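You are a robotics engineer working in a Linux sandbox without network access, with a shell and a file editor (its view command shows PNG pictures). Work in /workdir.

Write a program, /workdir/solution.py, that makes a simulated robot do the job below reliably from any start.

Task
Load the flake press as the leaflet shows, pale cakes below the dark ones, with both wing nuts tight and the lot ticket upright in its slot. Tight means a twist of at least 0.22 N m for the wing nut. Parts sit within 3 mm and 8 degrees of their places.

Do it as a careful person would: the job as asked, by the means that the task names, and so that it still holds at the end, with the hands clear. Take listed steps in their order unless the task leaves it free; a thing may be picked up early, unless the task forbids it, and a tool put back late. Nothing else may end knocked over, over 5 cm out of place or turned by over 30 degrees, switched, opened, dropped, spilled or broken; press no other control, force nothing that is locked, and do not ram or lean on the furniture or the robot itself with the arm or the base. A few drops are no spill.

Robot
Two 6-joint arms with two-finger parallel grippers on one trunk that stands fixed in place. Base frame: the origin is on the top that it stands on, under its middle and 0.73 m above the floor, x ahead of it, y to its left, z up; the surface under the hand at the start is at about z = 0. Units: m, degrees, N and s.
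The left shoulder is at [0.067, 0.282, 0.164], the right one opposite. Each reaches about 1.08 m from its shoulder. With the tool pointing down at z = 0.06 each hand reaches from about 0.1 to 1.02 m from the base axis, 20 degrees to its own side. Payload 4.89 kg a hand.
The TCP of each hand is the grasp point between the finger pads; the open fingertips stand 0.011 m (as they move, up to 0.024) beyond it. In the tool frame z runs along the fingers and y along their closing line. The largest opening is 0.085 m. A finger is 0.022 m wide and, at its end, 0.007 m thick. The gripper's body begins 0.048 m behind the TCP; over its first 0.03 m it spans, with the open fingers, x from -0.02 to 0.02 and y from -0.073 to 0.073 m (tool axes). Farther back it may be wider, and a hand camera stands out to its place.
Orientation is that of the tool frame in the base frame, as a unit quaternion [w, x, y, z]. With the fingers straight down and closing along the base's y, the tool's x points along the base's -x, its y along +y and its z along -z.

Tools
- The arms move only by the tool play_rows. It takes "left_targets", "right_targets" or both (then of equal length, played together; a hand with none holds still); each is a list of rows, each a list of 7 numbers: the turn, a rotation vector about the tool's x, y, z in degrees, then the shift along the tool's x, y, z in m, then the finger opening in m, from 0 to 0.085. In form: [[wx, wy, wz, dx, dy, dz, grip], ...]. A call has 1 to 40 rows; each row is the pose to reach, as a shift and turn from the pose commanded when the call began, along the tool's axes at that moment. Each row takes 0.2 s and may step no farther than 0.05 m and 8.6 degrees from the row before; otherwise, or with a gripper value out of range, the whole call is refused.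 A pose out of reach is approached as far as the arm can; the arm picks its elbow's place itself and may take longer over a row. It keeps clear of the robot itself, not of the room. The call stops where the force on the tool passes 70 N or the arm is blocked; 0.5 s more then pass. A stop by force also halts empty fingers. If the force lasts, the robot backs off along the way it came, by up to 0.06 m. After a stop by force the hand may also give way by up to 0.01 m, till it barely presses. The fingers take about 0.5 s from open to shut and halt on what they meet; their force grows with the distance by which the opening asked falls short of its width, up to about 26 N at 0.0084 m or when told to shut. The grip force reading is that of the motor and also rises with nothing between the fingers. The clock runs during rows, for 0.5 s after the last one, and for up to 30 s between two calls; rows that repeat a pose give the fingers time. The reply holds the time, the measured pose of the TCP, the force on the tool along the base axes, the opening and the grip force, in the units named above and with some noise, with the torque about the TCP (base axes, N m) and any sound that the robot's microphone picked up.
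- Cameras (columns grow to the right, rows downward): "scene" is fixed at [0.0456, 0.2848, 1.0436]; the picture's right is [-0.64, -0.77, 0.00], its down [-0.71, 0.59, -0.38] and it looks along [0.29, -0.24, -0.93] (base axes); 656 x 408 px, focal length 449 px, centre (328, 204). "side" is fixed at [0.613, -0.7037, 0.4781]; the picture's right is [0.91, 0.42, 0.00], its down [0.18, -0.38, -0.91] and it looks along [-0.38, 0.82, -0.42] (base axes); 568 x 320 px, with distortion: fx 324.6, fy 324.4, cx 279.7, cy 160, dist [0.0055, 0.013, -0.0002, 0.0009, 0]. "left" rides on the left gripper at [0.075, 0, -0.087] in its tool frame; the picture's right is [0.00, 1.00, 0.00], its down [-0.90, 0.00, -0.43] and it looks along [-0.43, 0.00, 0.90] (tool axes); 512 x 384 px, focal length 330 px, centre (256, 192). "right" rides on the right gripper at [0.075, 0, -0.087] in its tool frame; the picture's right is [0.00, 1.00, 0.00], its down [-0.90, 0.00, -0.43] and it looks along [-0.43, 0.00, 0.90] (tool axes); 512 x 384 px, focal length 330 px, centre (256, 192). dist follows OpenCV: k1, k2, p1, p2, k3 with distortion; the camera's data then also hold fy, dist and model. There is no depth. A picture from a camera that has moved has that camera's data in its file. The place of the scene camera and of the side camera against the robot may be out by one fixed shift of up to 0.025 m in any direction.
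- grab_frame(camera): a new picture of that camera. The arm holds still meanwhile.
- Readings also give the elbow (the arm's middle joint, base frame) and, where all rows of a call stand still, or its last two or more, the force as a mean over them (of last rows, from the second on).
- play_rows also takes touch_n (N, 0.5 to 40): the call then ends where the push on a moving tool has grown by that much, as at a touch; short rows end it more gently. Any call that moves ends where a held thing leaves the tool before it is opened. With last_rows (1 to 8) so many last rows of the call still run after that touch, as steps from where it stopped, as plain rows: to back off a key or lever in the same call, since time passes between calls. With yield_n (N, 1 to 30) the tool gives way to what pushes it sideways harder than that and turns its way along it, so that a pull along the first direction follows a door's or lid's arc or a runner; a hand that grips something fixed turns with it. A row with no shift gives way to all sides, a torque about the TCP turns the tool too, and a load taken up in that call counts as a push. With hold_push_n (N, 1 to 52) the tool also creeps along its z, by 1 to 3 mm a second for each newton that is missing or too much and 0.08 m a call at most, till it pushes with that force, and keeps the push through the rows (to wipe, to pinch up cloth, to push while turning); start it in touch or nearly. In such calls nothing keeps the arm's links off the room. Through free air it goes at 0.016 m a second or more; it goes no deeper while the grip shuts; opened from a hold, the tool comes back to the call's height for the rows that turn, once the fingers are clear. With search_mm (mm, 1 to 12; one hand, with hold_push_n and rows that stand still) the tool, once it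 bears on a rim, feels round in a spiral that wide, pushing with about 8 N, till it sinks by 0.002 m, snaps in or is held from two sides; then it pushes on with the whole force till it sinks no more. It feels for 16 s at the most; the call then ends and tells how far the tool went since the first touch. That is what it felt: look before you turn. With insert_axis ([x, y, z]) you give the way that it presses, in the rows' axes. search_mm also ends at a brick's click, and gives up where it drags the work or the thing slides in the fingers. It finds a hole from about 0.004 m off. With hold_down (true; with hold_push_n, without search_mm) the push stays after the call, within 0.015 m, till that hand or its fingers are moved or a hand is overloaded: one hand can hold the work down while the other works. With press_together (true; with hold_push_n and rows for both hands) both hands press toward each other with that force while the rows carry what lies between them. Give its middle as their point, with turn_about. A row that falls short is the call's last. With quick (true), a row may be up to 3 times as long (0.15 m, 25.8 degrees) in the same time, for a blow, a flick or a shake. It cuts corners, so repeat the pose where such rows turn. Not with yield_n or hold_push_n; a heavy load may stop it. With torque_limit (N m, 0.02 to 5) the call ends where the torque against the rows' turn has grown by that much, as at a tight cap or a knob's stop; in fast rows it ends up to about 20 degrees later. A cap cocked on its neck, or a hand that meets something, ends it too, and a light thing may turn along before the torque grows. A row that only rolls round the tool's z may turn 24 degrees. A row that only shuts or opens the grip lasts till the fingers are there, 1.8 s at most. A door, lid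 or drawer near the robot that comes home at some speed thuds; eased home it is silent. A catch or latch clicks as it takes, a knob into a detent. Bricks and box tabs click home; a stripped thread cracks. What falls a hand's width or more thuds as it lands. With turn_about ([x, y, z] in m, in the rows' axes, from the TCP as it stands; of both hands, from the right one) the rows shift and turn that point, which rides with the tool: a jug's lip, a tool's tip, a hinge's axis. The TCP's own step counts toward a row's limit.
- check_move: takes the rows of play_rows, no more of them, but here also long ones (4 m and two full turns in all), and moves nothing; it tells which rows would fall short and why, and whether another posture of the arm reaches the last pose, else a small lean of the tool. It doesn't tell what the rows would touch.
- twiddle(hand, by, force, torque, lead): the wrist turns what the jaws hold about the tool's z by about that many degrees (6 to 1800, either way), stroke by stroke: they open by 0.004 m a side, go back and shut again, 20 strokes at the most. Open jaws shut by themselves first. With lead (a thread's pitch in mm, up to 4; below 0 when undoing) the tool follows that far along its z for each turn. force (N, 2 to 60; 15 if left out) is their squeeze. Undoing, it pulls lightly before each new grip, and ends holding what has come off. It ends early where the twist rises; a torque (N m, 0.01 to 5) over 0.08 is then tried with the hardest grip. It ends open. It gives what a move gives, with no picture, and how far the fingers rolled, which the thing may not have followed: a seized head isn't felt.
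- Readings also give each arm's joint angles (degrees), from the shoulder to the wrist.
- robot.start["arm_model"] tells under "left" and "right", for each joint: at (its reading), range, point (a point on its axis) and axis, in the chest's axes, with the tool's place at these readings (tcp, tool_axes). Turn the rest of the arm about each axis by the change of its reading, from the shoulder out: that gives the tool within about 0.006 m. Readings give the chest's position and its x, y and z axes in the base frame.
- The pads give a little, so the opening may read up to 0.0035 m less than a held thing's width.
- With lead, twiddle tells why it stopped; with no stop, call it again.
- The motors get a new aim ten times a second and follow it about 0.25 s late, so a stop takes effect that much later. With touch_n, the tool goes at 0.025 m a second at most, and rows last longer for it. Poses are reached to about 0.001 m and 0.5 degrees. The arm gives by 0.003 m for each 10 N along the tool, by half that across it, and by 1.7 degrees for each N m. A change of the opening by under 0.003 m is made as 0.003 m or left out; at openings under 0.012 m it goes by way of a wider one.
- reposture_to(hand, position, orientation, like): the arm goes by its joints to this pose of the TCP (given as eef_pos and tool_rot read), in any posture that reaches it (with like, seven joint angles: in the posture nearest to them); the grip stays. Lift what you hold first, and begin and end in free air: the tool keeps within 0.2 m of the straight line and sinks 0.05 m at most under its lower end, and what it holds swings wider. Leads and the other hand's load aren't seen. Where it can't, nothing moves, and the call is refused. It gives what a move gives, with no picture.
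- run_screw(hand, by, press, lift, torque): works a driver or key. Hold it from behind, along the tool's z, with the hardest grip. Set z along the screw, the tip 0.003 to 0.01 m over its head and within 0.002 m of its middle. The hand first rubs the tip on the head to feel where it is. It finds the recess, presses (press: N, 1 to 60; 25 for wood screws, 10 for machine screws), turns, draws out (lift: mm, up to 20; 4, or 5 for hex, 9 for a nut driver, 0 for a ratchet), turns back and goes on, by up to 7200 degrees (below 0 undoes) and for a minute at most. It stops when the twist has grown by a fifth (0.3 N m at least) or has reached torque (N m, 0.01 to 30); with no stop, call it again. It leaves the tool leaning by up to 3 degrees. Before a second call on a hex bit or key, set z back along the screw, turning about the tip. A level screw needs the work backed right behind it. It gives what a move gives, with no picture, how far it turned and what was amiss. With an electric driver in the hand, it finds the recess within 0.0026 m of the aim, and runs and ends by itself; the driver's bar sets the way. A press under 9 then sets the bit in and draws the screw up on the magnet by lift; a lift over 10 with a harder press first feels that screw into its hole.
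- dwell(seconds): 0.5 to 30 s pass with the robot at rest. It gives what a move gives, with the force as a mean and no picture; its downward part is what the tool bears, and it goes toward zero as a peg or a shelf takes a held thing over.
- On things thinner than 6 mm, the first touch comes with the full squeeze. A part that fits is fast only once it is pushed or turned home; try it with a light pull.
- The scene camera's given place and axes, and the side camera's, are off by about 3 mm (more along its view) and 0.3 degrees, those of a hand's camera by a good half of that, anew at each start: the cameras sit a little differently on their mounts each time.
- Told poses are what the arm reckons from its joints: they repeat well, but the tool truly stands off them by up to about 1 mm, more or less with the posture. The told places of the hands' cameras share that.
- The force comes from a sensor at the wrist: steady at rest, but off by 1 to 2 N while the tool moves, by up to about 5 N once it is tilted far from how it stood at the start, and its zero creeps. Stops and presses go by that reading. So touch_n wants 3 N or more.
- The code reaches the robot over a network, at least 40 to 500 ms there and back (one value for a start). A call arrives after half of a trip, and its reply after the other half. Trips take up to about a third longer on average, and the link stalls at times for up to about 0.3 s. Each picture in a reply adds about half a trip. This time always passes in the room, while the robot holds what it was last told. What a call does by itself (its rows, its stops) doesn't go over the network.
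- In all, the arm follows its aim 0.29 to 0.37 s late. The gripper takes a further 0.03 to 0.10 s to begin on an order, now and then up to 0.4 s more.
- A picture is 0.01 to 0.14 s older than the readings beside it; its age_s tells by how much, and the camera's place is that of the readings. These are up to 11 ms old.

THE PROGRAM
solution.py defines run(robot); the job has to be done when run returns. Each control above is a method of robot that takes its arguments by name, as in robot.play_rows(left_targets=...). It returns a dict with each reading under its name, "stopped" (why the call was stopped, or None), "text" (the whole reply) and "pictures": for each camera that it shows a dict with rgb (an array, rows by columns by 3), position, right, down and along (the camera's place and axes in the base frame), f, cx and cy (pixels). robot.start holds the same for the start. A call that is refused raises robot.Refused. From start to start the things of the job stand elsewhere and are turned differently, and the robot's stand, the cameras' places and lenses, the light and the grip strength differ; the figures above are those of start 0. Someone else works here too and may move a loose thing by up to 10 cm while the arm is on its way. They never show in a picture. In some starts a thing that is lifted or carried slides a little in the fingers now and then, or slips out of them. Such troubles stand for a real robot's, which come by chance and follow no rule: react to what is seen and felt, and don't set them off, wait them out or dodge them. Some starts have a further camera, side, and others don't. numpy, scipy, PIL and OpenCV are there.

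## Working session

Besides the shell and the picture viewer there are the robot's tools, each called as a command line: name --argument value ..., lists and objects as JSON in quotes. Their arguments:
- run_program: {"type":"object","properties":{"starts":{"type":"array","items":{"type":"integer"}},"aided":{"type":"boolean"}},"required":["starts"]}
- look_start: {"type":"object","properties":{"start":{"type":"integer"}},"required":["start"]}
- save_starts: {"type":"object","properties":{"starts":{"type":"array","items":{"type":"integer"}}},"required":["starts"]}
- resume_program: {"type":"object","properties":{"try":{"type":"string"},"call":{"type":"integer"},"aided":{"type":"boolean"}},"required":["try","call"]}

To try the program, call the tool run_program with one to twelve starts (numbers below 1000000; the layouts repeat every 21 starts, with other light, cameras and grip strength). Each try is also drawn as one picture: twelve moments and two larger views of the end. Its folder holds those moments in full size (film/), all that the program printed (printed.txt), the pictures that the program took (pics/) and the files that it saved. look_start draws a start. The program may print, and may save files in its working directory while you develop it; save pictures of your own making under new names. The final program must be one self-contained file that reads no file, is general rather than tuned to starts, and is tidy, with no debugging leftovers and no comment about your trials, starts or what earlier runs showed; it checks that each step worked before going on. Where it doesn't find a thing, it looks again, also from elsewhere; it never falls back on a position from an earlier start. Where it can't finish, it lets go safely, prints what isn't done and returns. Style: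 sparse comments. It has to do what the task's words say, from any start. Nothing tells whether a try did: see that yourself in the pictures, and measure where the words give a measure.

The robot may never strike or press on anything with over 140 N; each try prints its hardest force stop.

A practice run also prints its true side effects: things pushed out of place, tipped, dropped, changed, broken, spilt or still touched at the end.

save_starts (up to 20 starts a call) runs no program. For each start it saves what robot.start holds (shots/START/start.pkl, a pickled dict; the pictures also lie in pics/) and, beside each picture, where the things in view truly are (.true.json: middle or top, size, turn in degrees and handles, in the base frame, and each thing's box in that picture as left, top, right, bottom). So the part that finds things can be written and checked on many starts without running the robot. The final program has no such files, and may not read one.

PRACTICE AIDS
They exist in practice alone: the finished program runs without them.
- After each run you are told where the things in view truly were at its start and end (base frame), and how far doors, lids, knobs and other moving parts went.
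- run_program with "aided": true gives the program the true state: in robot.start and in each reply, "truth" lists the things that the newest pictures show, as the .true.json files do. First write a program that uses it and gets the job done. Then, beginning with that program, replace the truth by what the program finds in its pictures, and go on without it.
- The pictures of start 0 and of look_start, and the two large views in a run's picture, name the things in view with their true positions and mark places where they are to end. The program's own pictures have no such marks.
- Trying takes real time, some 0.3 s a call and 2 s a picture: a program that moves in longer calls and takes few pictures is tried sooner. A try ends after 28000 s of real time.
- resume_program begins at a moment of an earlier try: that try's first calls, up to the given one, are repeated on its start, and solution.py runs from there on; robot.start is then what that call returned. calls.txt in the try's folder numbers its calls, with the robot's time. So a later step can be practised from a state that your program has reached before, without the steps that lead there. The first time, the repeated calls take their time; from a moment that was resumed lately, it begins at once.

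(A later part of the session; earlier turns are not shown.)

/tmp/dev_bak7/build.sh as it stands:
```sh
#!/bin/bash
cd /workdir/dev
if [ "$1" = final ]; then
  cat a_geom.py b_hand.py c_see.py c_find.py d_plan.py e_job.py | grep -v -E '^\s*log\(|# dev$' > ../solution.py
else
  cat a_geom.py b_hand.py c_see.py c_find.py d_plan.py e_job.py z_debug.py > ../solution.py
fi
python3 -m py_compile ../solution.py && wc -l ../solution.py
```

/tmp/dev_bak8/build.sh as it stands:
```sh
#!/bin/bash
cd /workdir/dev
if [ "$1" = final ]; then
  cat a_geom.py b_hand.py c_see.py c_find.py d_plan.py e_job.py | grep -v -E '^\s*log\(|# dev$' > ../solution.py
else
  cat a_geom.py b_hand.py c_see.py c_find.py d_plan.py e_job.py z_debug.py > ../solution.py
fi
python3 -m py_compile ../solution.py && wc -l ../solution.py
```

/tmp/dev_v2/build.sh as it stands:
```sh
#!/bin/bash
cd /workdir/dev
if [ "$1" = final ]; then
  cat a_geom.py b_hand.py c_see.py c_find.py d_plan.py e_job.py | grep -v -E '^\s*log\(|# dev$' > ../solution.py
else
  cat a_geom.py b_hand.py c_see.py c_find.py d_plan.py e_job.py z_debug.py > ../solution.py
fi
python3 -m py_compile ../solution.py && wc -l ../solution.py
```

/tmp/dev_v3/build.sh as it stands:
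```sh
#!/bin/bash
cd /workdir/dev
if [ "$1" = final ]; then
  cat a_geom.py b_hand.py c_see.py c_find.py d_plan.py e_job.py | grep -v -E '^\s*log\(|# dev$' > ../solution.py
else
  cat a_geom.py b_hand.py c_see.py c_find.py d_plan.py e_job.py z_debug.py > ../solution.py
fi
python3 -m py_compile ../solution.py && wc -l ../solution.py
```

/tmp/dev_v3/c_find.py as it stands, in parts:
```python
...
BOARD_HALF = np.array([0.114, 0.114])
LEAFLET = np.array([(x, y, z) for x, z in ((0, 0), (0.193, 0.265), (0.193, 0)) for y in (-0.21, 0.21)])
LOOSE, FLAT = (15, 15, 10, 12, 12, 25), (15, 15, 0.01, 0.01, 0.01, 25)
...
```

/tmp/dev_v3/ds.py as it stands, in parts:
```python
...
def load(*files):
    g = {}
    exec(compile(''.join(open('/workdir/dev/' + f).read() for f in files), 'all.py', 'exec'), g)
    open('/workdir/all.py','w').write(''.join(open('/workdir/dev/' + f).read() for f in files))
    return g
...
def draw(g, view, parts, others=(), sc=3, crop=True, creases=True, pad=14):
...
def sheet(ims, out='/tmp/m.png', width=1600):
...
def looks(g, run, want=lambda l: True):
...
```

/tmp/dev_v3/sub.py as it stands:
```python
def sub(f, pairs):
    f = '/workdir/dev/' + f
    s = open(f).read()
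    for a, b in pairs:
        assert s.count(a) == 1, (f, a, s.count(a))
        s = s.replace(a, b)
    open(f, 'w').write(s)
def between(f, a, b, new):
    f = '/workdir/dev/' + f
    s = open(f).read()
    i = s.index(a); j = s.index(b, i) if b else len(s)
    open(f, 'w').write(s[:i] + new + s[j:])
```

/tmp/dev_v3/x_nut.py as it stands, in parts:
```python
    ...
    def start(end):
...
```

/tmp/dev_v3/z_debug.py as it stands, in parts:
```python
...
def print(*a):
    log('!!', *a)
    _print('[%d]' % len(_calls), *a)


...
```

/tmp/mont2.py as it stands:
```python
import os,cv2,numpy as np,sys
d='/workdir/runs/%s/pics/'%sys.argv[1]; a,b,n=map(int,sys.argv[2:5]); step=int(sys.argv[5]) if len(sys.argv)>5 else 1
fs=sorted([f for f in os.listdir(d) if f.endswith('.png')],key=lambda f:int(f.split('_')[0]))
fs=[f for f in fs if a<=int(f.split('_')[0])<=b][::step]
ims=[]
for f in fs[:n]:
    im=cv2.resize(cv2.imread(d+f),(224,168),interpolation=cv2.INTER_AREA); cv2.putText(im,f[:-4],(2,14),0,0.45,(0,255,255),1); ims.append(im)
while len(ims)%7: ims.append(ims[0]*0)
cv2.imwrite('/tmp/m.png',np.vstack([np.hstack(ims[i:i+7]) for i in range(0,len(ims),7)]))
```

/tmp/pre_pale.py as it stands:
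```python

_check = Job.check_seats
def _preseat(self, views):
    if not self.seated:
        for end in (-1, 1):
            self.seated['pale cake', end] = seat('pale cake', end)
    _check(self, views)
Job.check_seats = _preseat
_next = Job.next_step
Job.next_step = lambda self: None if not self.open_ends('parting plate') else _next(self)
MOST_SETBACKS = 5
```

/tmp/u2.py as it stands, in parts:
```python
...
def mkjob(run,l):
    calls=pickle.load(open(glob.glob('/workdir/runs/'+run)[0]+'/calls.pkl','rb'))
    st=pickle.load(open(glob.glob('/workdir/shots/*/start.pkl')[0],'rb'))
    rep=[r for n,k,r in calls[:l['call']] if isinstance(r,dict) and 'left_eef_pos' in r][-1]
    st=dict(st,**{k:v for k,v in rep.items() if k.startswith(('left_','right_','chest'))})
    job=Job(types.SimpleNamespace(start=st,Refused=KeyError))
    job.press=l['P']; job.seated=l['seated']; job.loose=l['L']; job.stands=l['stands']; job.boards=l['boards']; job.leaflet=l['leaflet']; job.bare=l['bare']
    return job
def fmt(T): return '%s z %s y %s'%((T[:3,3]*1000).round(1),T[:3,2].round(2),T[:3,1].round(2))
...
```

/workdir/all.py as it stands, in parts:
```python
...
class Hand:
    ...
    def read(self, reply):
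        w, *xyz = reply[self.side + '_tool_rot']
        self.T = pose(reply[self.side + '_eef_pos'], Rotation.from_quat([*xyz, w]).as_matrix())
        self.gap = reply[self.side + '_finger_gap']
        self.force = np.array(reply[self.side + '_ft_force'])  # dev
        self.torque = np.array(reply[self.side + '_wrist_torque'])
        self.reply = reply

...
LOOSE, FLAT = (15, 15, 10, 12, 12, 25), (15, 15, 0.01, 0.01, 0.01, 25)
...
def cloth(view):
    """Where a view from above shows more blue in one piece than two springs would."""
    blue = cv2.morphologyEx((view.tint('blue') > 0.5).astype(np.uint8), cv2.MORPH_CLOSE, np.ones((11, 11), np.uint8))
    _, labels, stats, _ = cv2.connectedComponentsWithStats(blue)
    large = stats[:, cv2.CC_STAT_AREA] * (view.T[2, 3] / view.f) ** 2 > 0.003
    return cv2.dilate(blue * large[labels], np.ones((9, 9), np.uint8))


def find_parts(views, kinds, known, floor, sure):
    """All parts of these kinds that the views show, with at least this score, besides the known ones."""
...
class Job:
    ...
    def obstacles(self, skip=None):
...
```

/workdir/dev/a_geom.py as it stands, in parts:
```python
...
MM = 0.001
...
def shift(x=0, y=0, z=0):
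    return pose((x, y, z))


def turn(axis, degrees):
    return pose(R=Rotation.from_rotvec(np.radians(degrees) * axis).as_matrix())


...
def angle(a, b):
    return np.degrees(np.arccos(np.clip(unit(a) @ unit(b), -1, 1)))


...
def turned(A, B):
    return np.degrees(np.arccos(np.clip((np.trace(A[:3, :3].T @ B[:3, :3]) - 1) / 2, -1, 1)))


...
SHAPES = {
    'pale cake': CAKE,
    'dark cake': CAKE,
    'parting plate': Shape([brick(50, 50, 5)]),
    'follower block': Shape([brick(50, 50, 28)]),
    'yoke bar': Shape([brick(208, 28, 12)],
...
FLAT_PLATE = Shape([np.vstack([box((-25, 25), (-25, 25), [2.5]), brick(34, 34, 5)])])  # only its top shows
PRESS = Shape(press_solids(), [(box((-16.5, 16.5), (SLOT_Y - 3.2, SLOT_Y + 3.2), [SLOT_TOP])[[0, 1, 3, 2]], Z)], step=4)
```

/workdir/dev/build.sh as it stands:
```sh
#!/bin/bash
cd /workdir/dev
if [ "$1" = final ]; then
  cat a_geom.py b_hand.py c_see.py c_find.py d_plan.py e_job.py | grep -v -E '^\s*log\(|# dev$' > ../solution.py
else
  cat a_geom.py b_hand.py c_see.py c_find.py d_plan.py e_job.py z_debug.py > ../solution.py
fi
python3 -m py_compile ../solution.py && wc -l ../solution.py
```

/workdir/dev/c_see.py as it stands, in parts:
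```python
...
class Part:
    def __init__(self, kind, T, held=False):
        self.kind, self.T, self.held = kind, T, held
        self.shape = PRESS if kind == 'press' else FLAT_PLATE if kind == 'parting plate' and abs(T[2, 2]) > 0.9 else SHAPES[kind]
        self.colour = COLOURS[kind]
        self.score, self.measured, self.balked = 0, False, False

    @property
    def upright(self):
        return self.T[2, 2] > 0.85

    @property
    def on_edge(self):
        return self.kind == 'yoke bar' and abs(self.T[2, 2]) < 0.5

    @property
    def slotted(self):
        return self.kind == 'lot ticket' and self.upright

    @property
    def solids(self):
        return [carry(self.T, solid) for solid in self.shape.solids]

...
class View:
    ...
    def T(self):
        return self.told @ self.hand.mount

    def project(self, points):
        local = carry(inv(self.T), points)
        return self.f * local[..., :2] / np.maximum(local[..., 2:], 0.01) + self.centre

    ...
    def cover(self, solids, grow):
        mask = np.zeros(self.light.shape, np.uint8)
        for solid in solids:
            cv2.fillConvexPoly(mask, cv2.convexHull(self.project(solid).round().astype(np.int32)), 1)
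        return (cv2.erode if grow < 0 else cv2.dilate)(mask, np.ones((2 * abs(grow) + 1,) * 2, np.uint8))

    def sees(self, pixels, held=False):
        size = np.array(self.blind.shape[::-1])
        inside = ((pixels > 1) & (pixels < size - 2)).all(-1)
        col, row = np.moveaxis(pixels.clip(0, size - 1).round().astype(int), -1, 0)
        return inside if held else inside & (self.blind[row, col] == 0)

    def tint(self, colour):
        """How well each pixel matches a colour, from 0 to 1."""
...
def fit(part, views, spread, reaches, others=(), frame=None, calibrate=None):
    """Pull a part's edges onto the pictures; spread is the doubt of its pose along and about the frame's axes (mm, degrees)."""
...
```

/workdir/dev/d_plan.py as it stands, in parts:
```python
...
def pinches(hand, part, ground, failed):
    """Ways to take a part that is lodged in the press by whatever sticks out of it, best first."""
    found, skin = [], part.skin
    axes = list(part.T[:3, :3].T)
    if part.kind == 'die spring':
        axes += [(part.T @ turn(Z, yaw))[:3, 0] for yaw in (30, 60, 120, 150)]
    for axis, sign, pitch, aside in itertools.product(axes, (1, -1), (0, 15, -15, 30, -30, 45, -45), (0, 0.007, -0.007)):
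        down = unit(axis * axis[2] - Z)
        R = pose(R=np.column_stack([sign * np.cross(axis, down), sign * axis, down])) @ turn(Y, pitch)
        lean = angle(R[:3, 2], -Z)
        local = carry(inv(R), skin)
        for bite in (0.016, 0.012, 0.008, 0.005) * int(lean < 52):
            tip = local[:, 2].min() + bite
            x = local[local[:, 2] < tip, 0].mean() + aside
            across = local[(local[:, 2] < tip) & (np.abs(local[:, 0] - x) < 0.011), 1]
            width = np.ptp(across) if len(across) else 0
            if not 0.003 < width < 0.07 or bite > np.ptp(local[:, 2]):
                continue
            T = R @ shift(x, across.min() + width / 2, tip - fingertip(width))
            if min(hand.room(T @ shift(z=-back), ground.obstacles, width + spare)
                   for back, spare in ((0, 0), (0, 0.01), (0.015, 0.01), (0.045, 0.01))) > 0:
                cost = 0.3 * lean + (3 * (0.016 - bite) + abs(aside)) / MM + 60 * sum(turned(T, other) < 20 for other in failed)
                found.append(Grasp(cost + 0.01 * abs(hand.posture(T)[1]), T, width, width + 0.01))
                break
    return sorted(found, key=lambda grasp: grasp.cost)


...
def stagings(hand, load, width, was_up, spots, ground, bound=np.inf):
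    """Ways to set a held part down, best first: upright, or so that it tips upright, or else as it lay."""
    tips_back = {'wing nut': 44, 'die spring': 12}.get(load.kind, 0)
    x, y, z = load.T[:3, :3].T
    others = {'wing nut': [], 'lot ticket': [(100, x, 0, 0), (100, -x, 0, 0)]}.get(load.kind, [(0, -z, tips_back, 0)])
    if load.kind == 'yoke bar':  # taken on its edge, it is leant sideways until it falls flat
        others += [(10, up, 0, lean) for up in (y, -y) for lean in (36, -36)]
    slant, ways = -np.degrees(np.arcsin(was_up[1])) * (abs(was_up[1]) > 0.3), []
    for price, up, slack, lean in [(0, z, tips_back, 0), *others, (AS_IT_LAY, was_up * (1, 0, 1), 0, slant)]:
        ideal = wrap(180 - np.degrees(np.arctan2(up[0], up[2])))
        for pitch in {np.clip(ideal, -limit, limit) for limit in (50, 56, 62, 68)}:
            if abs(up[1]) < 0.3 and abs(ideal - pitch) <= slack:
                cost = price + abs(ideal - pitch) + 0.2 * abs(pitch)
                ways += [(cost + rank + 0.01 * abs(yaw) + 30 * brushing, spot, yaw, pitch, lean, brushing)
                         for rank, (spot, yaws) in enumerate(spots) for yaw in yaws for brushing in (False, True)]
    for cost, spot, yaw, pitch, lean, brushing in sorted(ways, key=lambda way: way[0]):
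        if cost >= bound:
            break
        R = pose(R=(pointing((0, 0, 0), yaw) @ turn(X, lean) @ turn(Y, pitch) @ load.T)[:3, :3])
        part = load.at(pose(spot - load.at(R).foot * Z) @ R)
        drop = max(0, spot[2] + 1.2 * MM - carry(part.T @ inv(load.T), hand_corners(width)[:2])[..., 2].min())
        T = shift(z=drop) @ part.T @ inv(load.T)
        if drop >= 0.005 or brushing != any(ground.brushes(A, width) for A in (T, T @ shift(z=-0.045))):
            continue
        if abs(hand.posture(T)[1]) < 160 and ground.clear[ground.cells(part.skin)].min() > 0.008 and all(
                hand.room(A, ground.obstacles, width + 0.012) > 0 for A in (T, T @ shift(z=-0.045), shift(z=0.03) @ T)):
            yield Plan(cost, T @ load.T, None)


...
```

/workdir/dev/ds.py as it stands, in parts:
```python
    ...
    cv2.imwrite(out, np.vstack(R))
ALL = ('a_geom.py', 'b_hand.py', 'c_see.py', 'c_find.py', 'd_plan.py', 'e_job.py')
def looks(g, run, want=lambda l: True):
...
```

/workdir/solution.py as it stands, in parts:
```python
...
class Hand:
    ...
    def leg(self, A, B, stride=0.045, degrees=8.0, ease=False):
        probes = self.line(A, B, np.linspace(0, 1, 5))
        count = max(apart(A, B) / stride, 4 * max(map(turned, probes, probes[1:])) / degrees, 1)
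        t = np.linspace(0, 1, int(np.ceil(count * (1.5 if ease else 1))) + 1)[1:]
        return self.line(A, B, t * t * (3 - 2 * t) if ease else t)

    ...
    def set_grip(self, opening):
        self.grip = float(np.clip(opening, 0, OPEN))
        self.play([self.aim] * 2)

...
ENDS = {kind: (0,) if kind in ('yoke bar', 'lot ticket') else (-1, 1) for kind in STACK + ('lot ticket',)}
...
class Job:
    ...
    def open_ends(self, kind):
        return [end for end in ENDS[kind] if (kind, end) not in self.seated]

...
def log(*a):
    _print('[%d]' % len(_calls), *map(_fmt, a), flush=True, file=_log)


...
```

```bash
cd /workdir/dev && python3 - <<'E'
from sub import sub
sub('c_see.py', [
("""        self.shape = PRESS if kind == 'press' else FLAT_PLATE if kind == 'parting plate' and abs(T[2, 2]) > 0.9 else SHAPES[kind]
""", ""),
("""    @property
    def upright(self):""", """    @property
    def shape(self):
        if self.kind == 'parting plate' and abs(self.T[2, 2]) > 0.9:
            return FLAT_PLATE
        return PRESS if self.kind == 'press' else SHAPES[self.kind]

    @property
    def upright(self):"""),
])
sub('d_plan.py', [
("""                cost = 0.3 * lean + (3 * (0.016 - bite) + abs(aside)) / MM + 60 * sum(turned(T, other) < 20 for other in failed)
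""", """                cost = 0.3 * lean + (3 * (0.016 - bite) + abs(aside) + 0.6 * width) / MM
                cost += 60 * sum(turned(T, other) < 20 for other in failed)
"""),
])
E
cat > /tmp/u3.py <<'E'
exec(open('/tmp/u2.py').read().split("if __name__")[0])
import cv2
for a,b in ((69,107),(113,151)):
  for wid in (0.21,0.225):
    L=list(looks(g,'064_*',lambda l:a<l['call']<=b and l['tag']=='survey'))
    views=[v for l,v in L]; l=L[-1][0]
    job=mkjob('064_*',l)
    lf=job.leaflet.reshape(3,2,3); mid=lf.mean(1,keepdims=True); lf=(mid+(lf-mid)*wid/0.21).reshape(-1,3)
    for v in views: v.blind|=cloth(v)|v.cover([lf],4)
    found=find_parts(views,['parting plate','follower block'],[job.press,*job.assembly],job.obstacles().floor,0.3)
    print(a,wid,[(p.kind,(p.T[:3,3]*1000).round(),round(angle(p.T[:3,2],Z)),round(p.score,2)) for p in found])
true=Part('parting plate',shift(0.111,0.128,0.025)@turn(Z,-173)@turn(X,90))
p=fit(true,views,FLAT,(8,5,3,2)); print(fmt(p.T),p.score)
ims=[]
for v in views:
    if v.sees(v.project(true.T[:3,3])):
        ims.append(draw(g,v,[p],sc=5,pad=20)); r=v.raw; v.raw=np.dstack([(v.tint('white')*255).astype(np.uint8)]*3); ims.append(draw(g,v,[p],sc=5,pad=20)); v.raw=r
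sheet(ims)
E
python3 /tmp/u3.py
```

```text
69 0.21 [('follower block', array([412., 212.,  25.]), 0, np.float64(0.91)), ('follower block', array([409., 296.,  25.]), 0, np.float64(0.87)), ('parting plate', array([ 521., -189.,   26.]), 72, np.float64(0.8)), ('parting plate', array([ 108., -527.,   25.]), 77, np.float64(0.45)), ('parting plate', array([ 221., -527.,   25.]), 77, np.float64(0.37)), ('parting plate', array([ 379., -527.,   26.]), 77, np.float64(0.36)), ('parting plate', array([174., 126., 132.]), 83, np.float64(0.31))]
69 0.225 [('follower block', array([412., 212.,  25.]), 0, np.float64(0.91)), ('follower block', array([409., 296.,  25.]), 0, np.float64(0.87)), ('parting plate', array([ 108., -527.,   25.]), 77, np.float64(0.45)), ('parting plate', array([ 221., -527.,   25.]), 77, np.float64(0.37)), ('parting plate', array([ 379., -527.,   26.]), 77, np.float64(0.36)), ('parting plate', array([174., 126., 132.]), 83, np.float64(0.31))]
113 0.21 [('follower block', array([412., 212.,  25.]), 0, np.float64(0.9)), ('follower block', array([409., 296.,  25.]), 0, np.float64(0.88)), ('parting plate', array([ 546., -210.,   25.]), 72, np.float64(0.82)), ('parting plate', array([ 338., -527.,   25.]), 78, np.float64(0.36)), ('parting plate', array([295., 122.,  43.]), 88, np.float64(0.35)), ('parting plate', array([ 211., -527.,   26.]), 78, np.float64(0.33))]
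113 0.225 [('follower block', array([412., 212.,  25.]), 0, np.float64(0.9)), ('follower block', array([409., 296.,  25.]), 0, np.float64(0.88)), ('parting plate', array([ 338., -527.,   25.]), 78, np.float64(0.36)), ('parting plate', array([295., 122.,  43.]), 88, np.float64(0.35)), ('parting plate', array([ 211., -527.,   26.]), 78, np.float64(0.33))]
[111.3 129.7  25. ] z [ 0.06  1.   -0.  ] y [-0.  0.  1.] 0.2002706185157843
```

View /tmp/m.png

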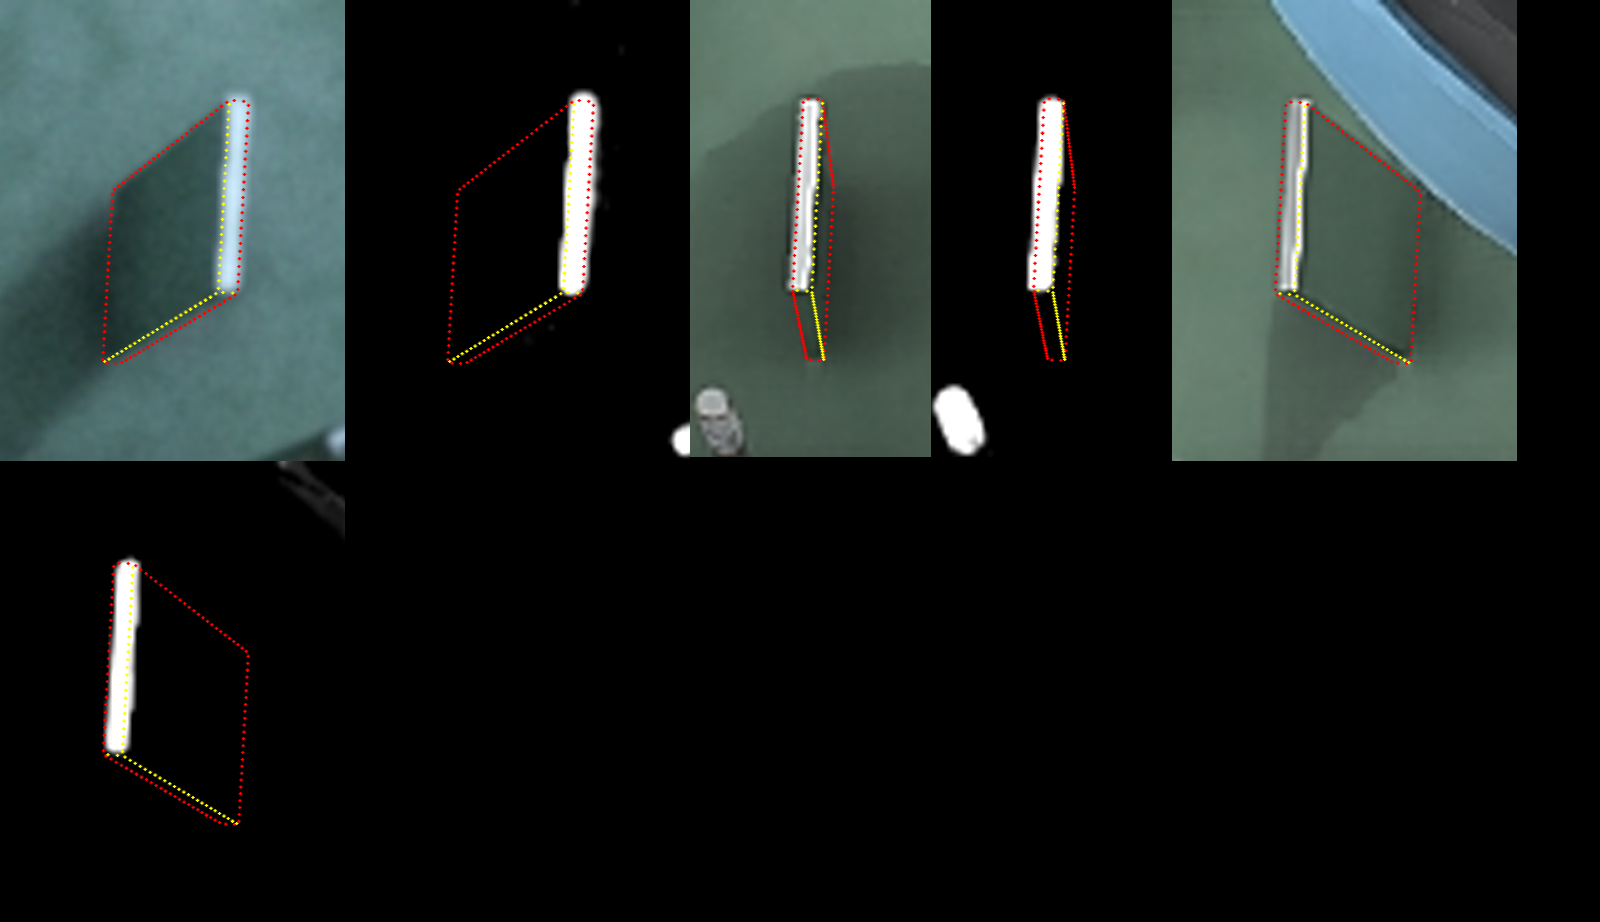

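```bash
cd /workdir/dev && python3 - <<'E'
from sub import sub
sub('c_find.py', [("for y in (-0.21, 0.21)])", "for y in (-0.225, 0.225)])")])
sub('d_plan.py', [
("""    if load.kind == 'yoke bar':  # taken on its edge, it is leant sideways until it falls flat
        others += [(10, up, 0, lean) for up in (y, -y) for lean in (36, -36)]
""", """    if load.kind in ('yoke bar', 'parting plate') and width < 0.02:  # taken on its edge, it is leant sideways until it falls flat
        others += [(10, up, 0, lean) for up in (x, -x, y, -y) for lean in (36, -36)]
"""),
])
E
python3 /tmp/u2.py | grep -v "^  "; ./build.sh && cat /tmp/pre_pale.py >> ../solution.py
```

```text
[232.9 116.4  55.4] z [-0.06 -0.79  0.62] y [0.05 0.61 0.79] 0.4842578190990665
leaflet [[ 0.46904902 -0.1518496   0.        ]
 [ 0.51295098  0.2658496   0.        ]
 [ 0.66099175 -0.17202359  0.265     ]
 [ 0.7048937   0.2456756   0.265     ]
 [ 0.66099175 -0.17202359  0.        ]
 [ 0.7048937   0.2456756   0.        ]]
left 0
18 3.1277945041656494
(np.float64(28.225461543679053), np.float64(0.005000000000000046), '[245.  138.6  85. ] z [-0.3  -0.57 -0.76] y [ 0.06  0.79 -0.62]') 6.529348611831665
right 0
8 2.9213054180145264
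(np.float64(40.697187099756896), np.float64(0.005000000000000032), '[253.1 138.6  85.7] z [-0.54 -0.49 -0.68] y [ 0.06  0.79 -0.62]') 5.949814558029175
1834 ../solution.py
```

resume_program --try "063_start600003" --call 211

```text
start 600003: the program ran to its end; ended at 582 s after 115 calls; force stops 0; side effects: none; picture: runs/065_start600003/film.png
truly, at the start (base frame, m): press bed middle [0.281, 0.114, 0.065], turned -1.0 degrees; pale leaf cake middle [0.217, 0.391, 0.019], turned 51.0 degrees; dark leaf cake middle [0.322, 0.411, 0.019], turned -41.0 degrees; parting plate middle [0.303, -0.091, 0.023], turned -88.0 degrees; follower block middle [0.408, 0.296, 0.025], turned 67.0 degrees; die spring middle [0.256, 0.212, 0.024], turned -175.0 degrees; pale leaf cake middle [0.214, 0.282, 0.019], turned 138.0 degrees; dark leaf cake middle [0.322, 0.325, 0.019], turned -59.0 degrees; parting plate middle [0.306, -0.176, 0.023], turned -88.0 degrees; follower block middle [0.412, 0.211, 0.025], turned 0.0 degrees; die spring middle [0.303, 0.216, 0.024], turned 82.0 degrees; yoke bar middle [0.394, -0.152, 0.017], turned -88.0 degrees; lot ticket middle [0.312, -0.241, 0.036], turned -178.0 degrees; wing nut middle [0.198, -0.101, 0.022], turned -97.0 degrees; wing nut middle [0.217, -0.162, 0.022], turned -161.0 degrees; flake press leaflet middle [0.586, 0.041, 0.133], turned -95.0 degrees
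truly, at the end (base frame, m): press bed middle [0.281, 0.114, 0.065], turned -1.0 degrees; pale leaf cake middle [0.245, 0.114, 0.026], turned 89.0 degrees; dark leaf cake middle [0.322, 0.411, 0.019], turned -41.0 degrees; parting plate middle [0.246, 0.114, 0.037], turned 180.0 degrees; follower block middle [0.408, 0.296, 0.025], turned 67.0 degrees; die spring middle [0.256, 0.212, 0.024], turned -175.0 degrees; pale leaf cake middle [0.317, 0.114, 0.026], turned 89.0 degrees; dark leaf cake middle [0.279, 0.359, 0.019], turned -59.0 degrees; parting plate middle [0.318, 0.113, 0.037], turned 179.0 degrees; follower block middle [0.412, 0.211, 0.025], turned 0.0 degrees; die spring middle [0.303, 0.216, 0.024], turned 82.0 degrees; yoke bar middle [0.394, -0.152, 0.017], turned -88.0 degrees; lot ticket middle [0.312, -0.241, 0.036], turned -178.0 degrees; wing nut middle [0.198, -0.101, 0.022], turned -97.0 degrees; wing nut middle [0.217, -0.162, 0.022], turned -161.0 degrees; filter flannel middle [0.425, -0.403, 0.02], its own corners [[0.413, -0.408, 0.001], [0.348, -0.49, 0.01], [0.378, -0.491, 0.041], [0.548, -0.341, 0.001]], 26% lying open
[87] Setback: the parting plate has slipped out of the fingers.
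[115] Not done: 2 x dark cake not in place, 2 x follower block not in place, 1 x yoke bar not in place, 2 x die spring not in place, 2 x wing nut not in place, 1 x lot ticket not in place, wing nuts not tight
```

```bash
cd /workdir; cut -c1-230 runs/065_start600003/log.txt; python3 /tmp/mont2.py 065_start600003 0 1000 42
```

```text
[25] press right 3 <[281.3, 114.0, 0.0] yaw -1.0 tilt 0.0> 0.6227 [-1.0, 1.1, 1.3, 0.3, -0.2, -0.1]
[25]   seated? parting plate -1 [-0.5, 2.5, 3.5] 9.583 0.1559
[25]   seated? parting plate 1 [0.0, -0.3, -0.2] 1.874 0.8037
[25] survey ((parting plate <[230.0, 120.5, 52.7] yaw 174.6 tilt 61.1> 0.5321) (dark cake <[322.5, 411.9, 19.0] yaw 49.1 tilt 0.0> 0.7016) (dark cake <[278.8, 360.3, 19.0] yaw 30.4 tilt 0.0> 0.6951) (follower block <[411.9, 211.1,
[25] == parting plate None
[36] press left 3 <[282.4, 113.4, -0.0] yaw -1.0 tilt 0.0> 0.7576 [0.5, -0.2, 1.1, -0.2, -0.1, -0.0]
[45]   inspect 3 (<[232.7, 116.3, 55.4] yaw 175.1 tilt 52.0> 0.4683)
[45]   grasp 28.37 <[246.1, 138.3, 84.9] yaw 165.5 tilt 139.5> 0.005
[49]   pre-grasp [0.4, 0.4, -0.0] 0.1968 0.6975
[51]   gripped 0.0048 35.4 [0.5, 0.2, 0.1]
[52] == parting plate parting plate
[52]   staging 13.08 <[236.0, 15.0, 21.7] yaw 180.0 tilt 126.0> <[248.1, -7.1, 52.1] yaw -170.8 tilt 141.3>
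[55]   hold [0.0, -6.1, 0.1] [-5.2, 0.0, 3.0] (0.8763 1.103) 10.72
[55] == parting plate parting plate
[55]   staging 14.29 <[236.0, 15.0, 21.7] yaw 179.9 tilt 126.0> <[248.2, -9.0, 54.7] yaw -167.0 tilt 138.8>
[58]   hold [0.0, -0.0, -0.0] [-0.0, 0.0, 0.1] (1.067 1.067) 0.1018
[60]   down [-0.3, -0.1, -1.9]
[62] == parting plate None
[71]   inspect 3 (<[234.6, 7.1, 2.5] yaw -171.7 tilt 0.0> 0.9153)
[71]   grasp 13.04 <[234.6, 7.1, 22.2] yaw 98.3 tilt 180.0> 0.05
[75]   pre-grasp [0.1, -0.0, -0.0] 0.06551 0.8006
[81]   gripped 0.0499 36.6 [0.2, 0.2, 0.4]
[82] == parting plate parting plate
[85]   press check 0.4751
[85]   hold [-0.2, -0.2, 0.2] [-0.5, 0.0, 0.7] (1.712 1.723) 0.5251
[87]   STOP stopped in row 21 (left hand): the held thing left the tool; the commanded pose is now the measured one
[87] !! Setback: the parting plate has slipped out of the fingers.
[113] press right 3 <[281.3, 114.0, -0.0] yaw -1.0 tilt 0.0> 0.6912 [-1.0, 1.1, 1.3, 0.3, -0.2, -0.1]
[113]   seated? parting plate -1 [0.4, 0.0, 0.2] 1.171 0.7836
[113] survey ((dark cake <[323.8, 411.4, 19.0] yaw 48.9 tilt 0.0> 0.6891) (dark cake <[280.2, 359.9, 19.0] yaw 30.4 tilt 0.0> 0.685) (follower block <[412.5, 211.2, 25.0] yaw -0.5 tilt 0.0> 0.8743) (follower block <[409.1, 296.3, 
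[115] !! Not done: 2 x dark cake not in place, 2 x follower block not in place, 1 x yoke bar not in place, 2 x die spring not in place, 2 x wing nut not in place, 1 x lot ticket not in place, wing nuts not tight
```

View /tmp/m.png

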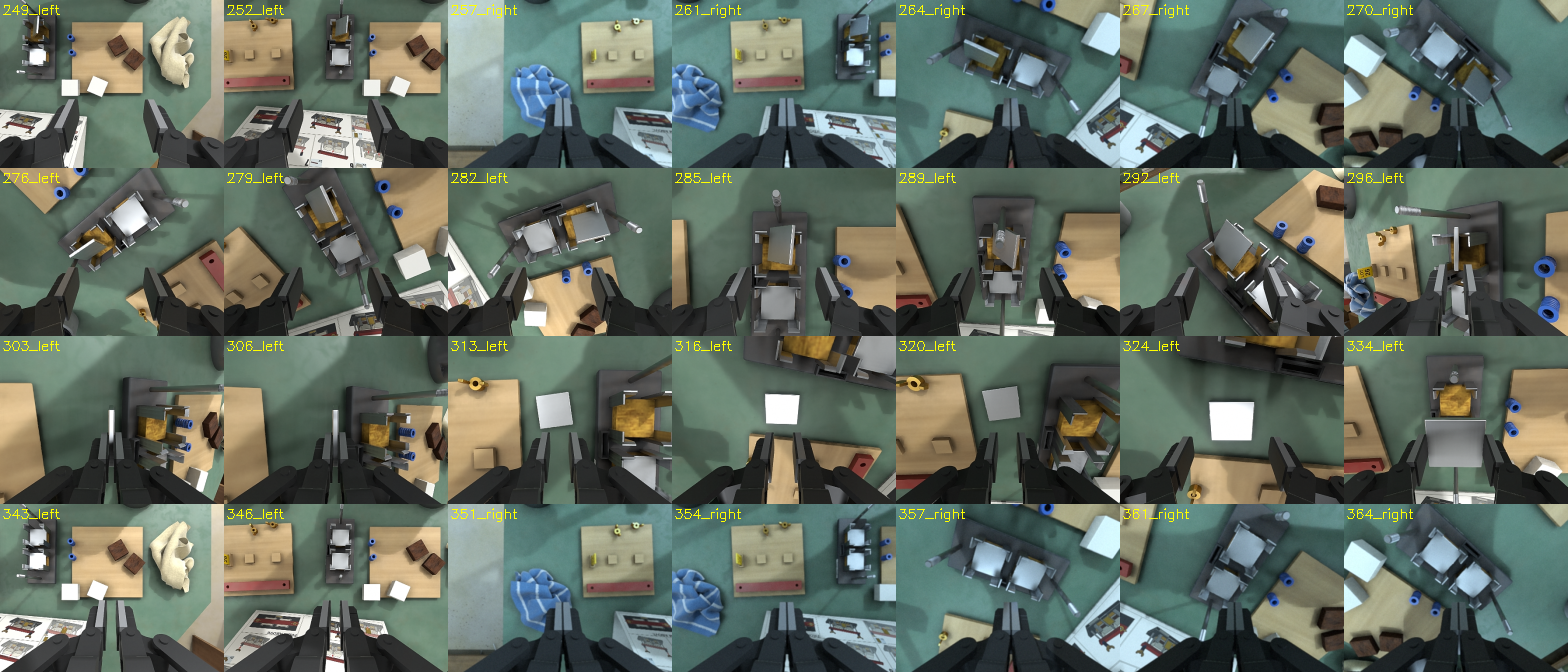

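```bash
cd /workdir/dev && cat > /tmp/overpress.py <<'E'

_follow, _rng, FAULTS = Hand.follow, [], {}


def _faulty_follow(self, stops):
    import sys
    if not _rng:
        _rng.append(np.random.default_rng(int(1e4 * np.abs(self.robot.start['right_eef_pos']).sum()) + 5))
        FAULTS.update({k: int(_rng[0].integers(1, 3 if k not in ('yoke bar', 'lot ticket') else 2)) for k in _rng[0].choice(list(ENDS), 3, replace=False)})
        log('FAULTS', FAULTS)
    rng = _rng[0]
    if self.load and FAULTS.get(self.load.kind) and sys._getframe(3).f_code.co_name == 'deliver':
        FAULTS[self.load.kind] -= 1
        if FAULTS[self.load.kind] == 0:
            path = [T for A, B in zip(stops, stops[1:]) for T in self.leg(A, B, 0.01)]
            r = rng.uniform(0.008, 0.05)
            at = next(T for T in path if norm((T - stops[-1])[:2, 3]) < r)
            _follow(self, [T for T in stops if norm((T - stops[-1])[:2, 3]) >= r] + [at])
            log('!! INJECTED DROP', self.load.kind, self.T[:3, 3] * 1000)
            self.set_grip(self.gap + 0.02)
            self.set_grip(0)
            return False
    return _follow(self, stops)


Hand.follow = _faulty_follow
MOST_SETBACKS, MOST_MOVES = 7, 30
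_tb = Job.tighten_both
def _skip(self):
    if 'lot ticket' in FAULTS:
        self.tight = True
Job.tighten_both = _skip
_next = Job.next_step
def _until(self):
    step = _next(self)
    kinds = list(ENDS)
    if FAULTS and all(not self.open_ends(k) for k in FAULTS):
        return None
    return step
Job.next_step = _until
E
./build.sh && cat /tmp/overpress.py >> ../solution.py && python3 -m py_compile ../solution.py
```

```text
1834 ../solution.py
```

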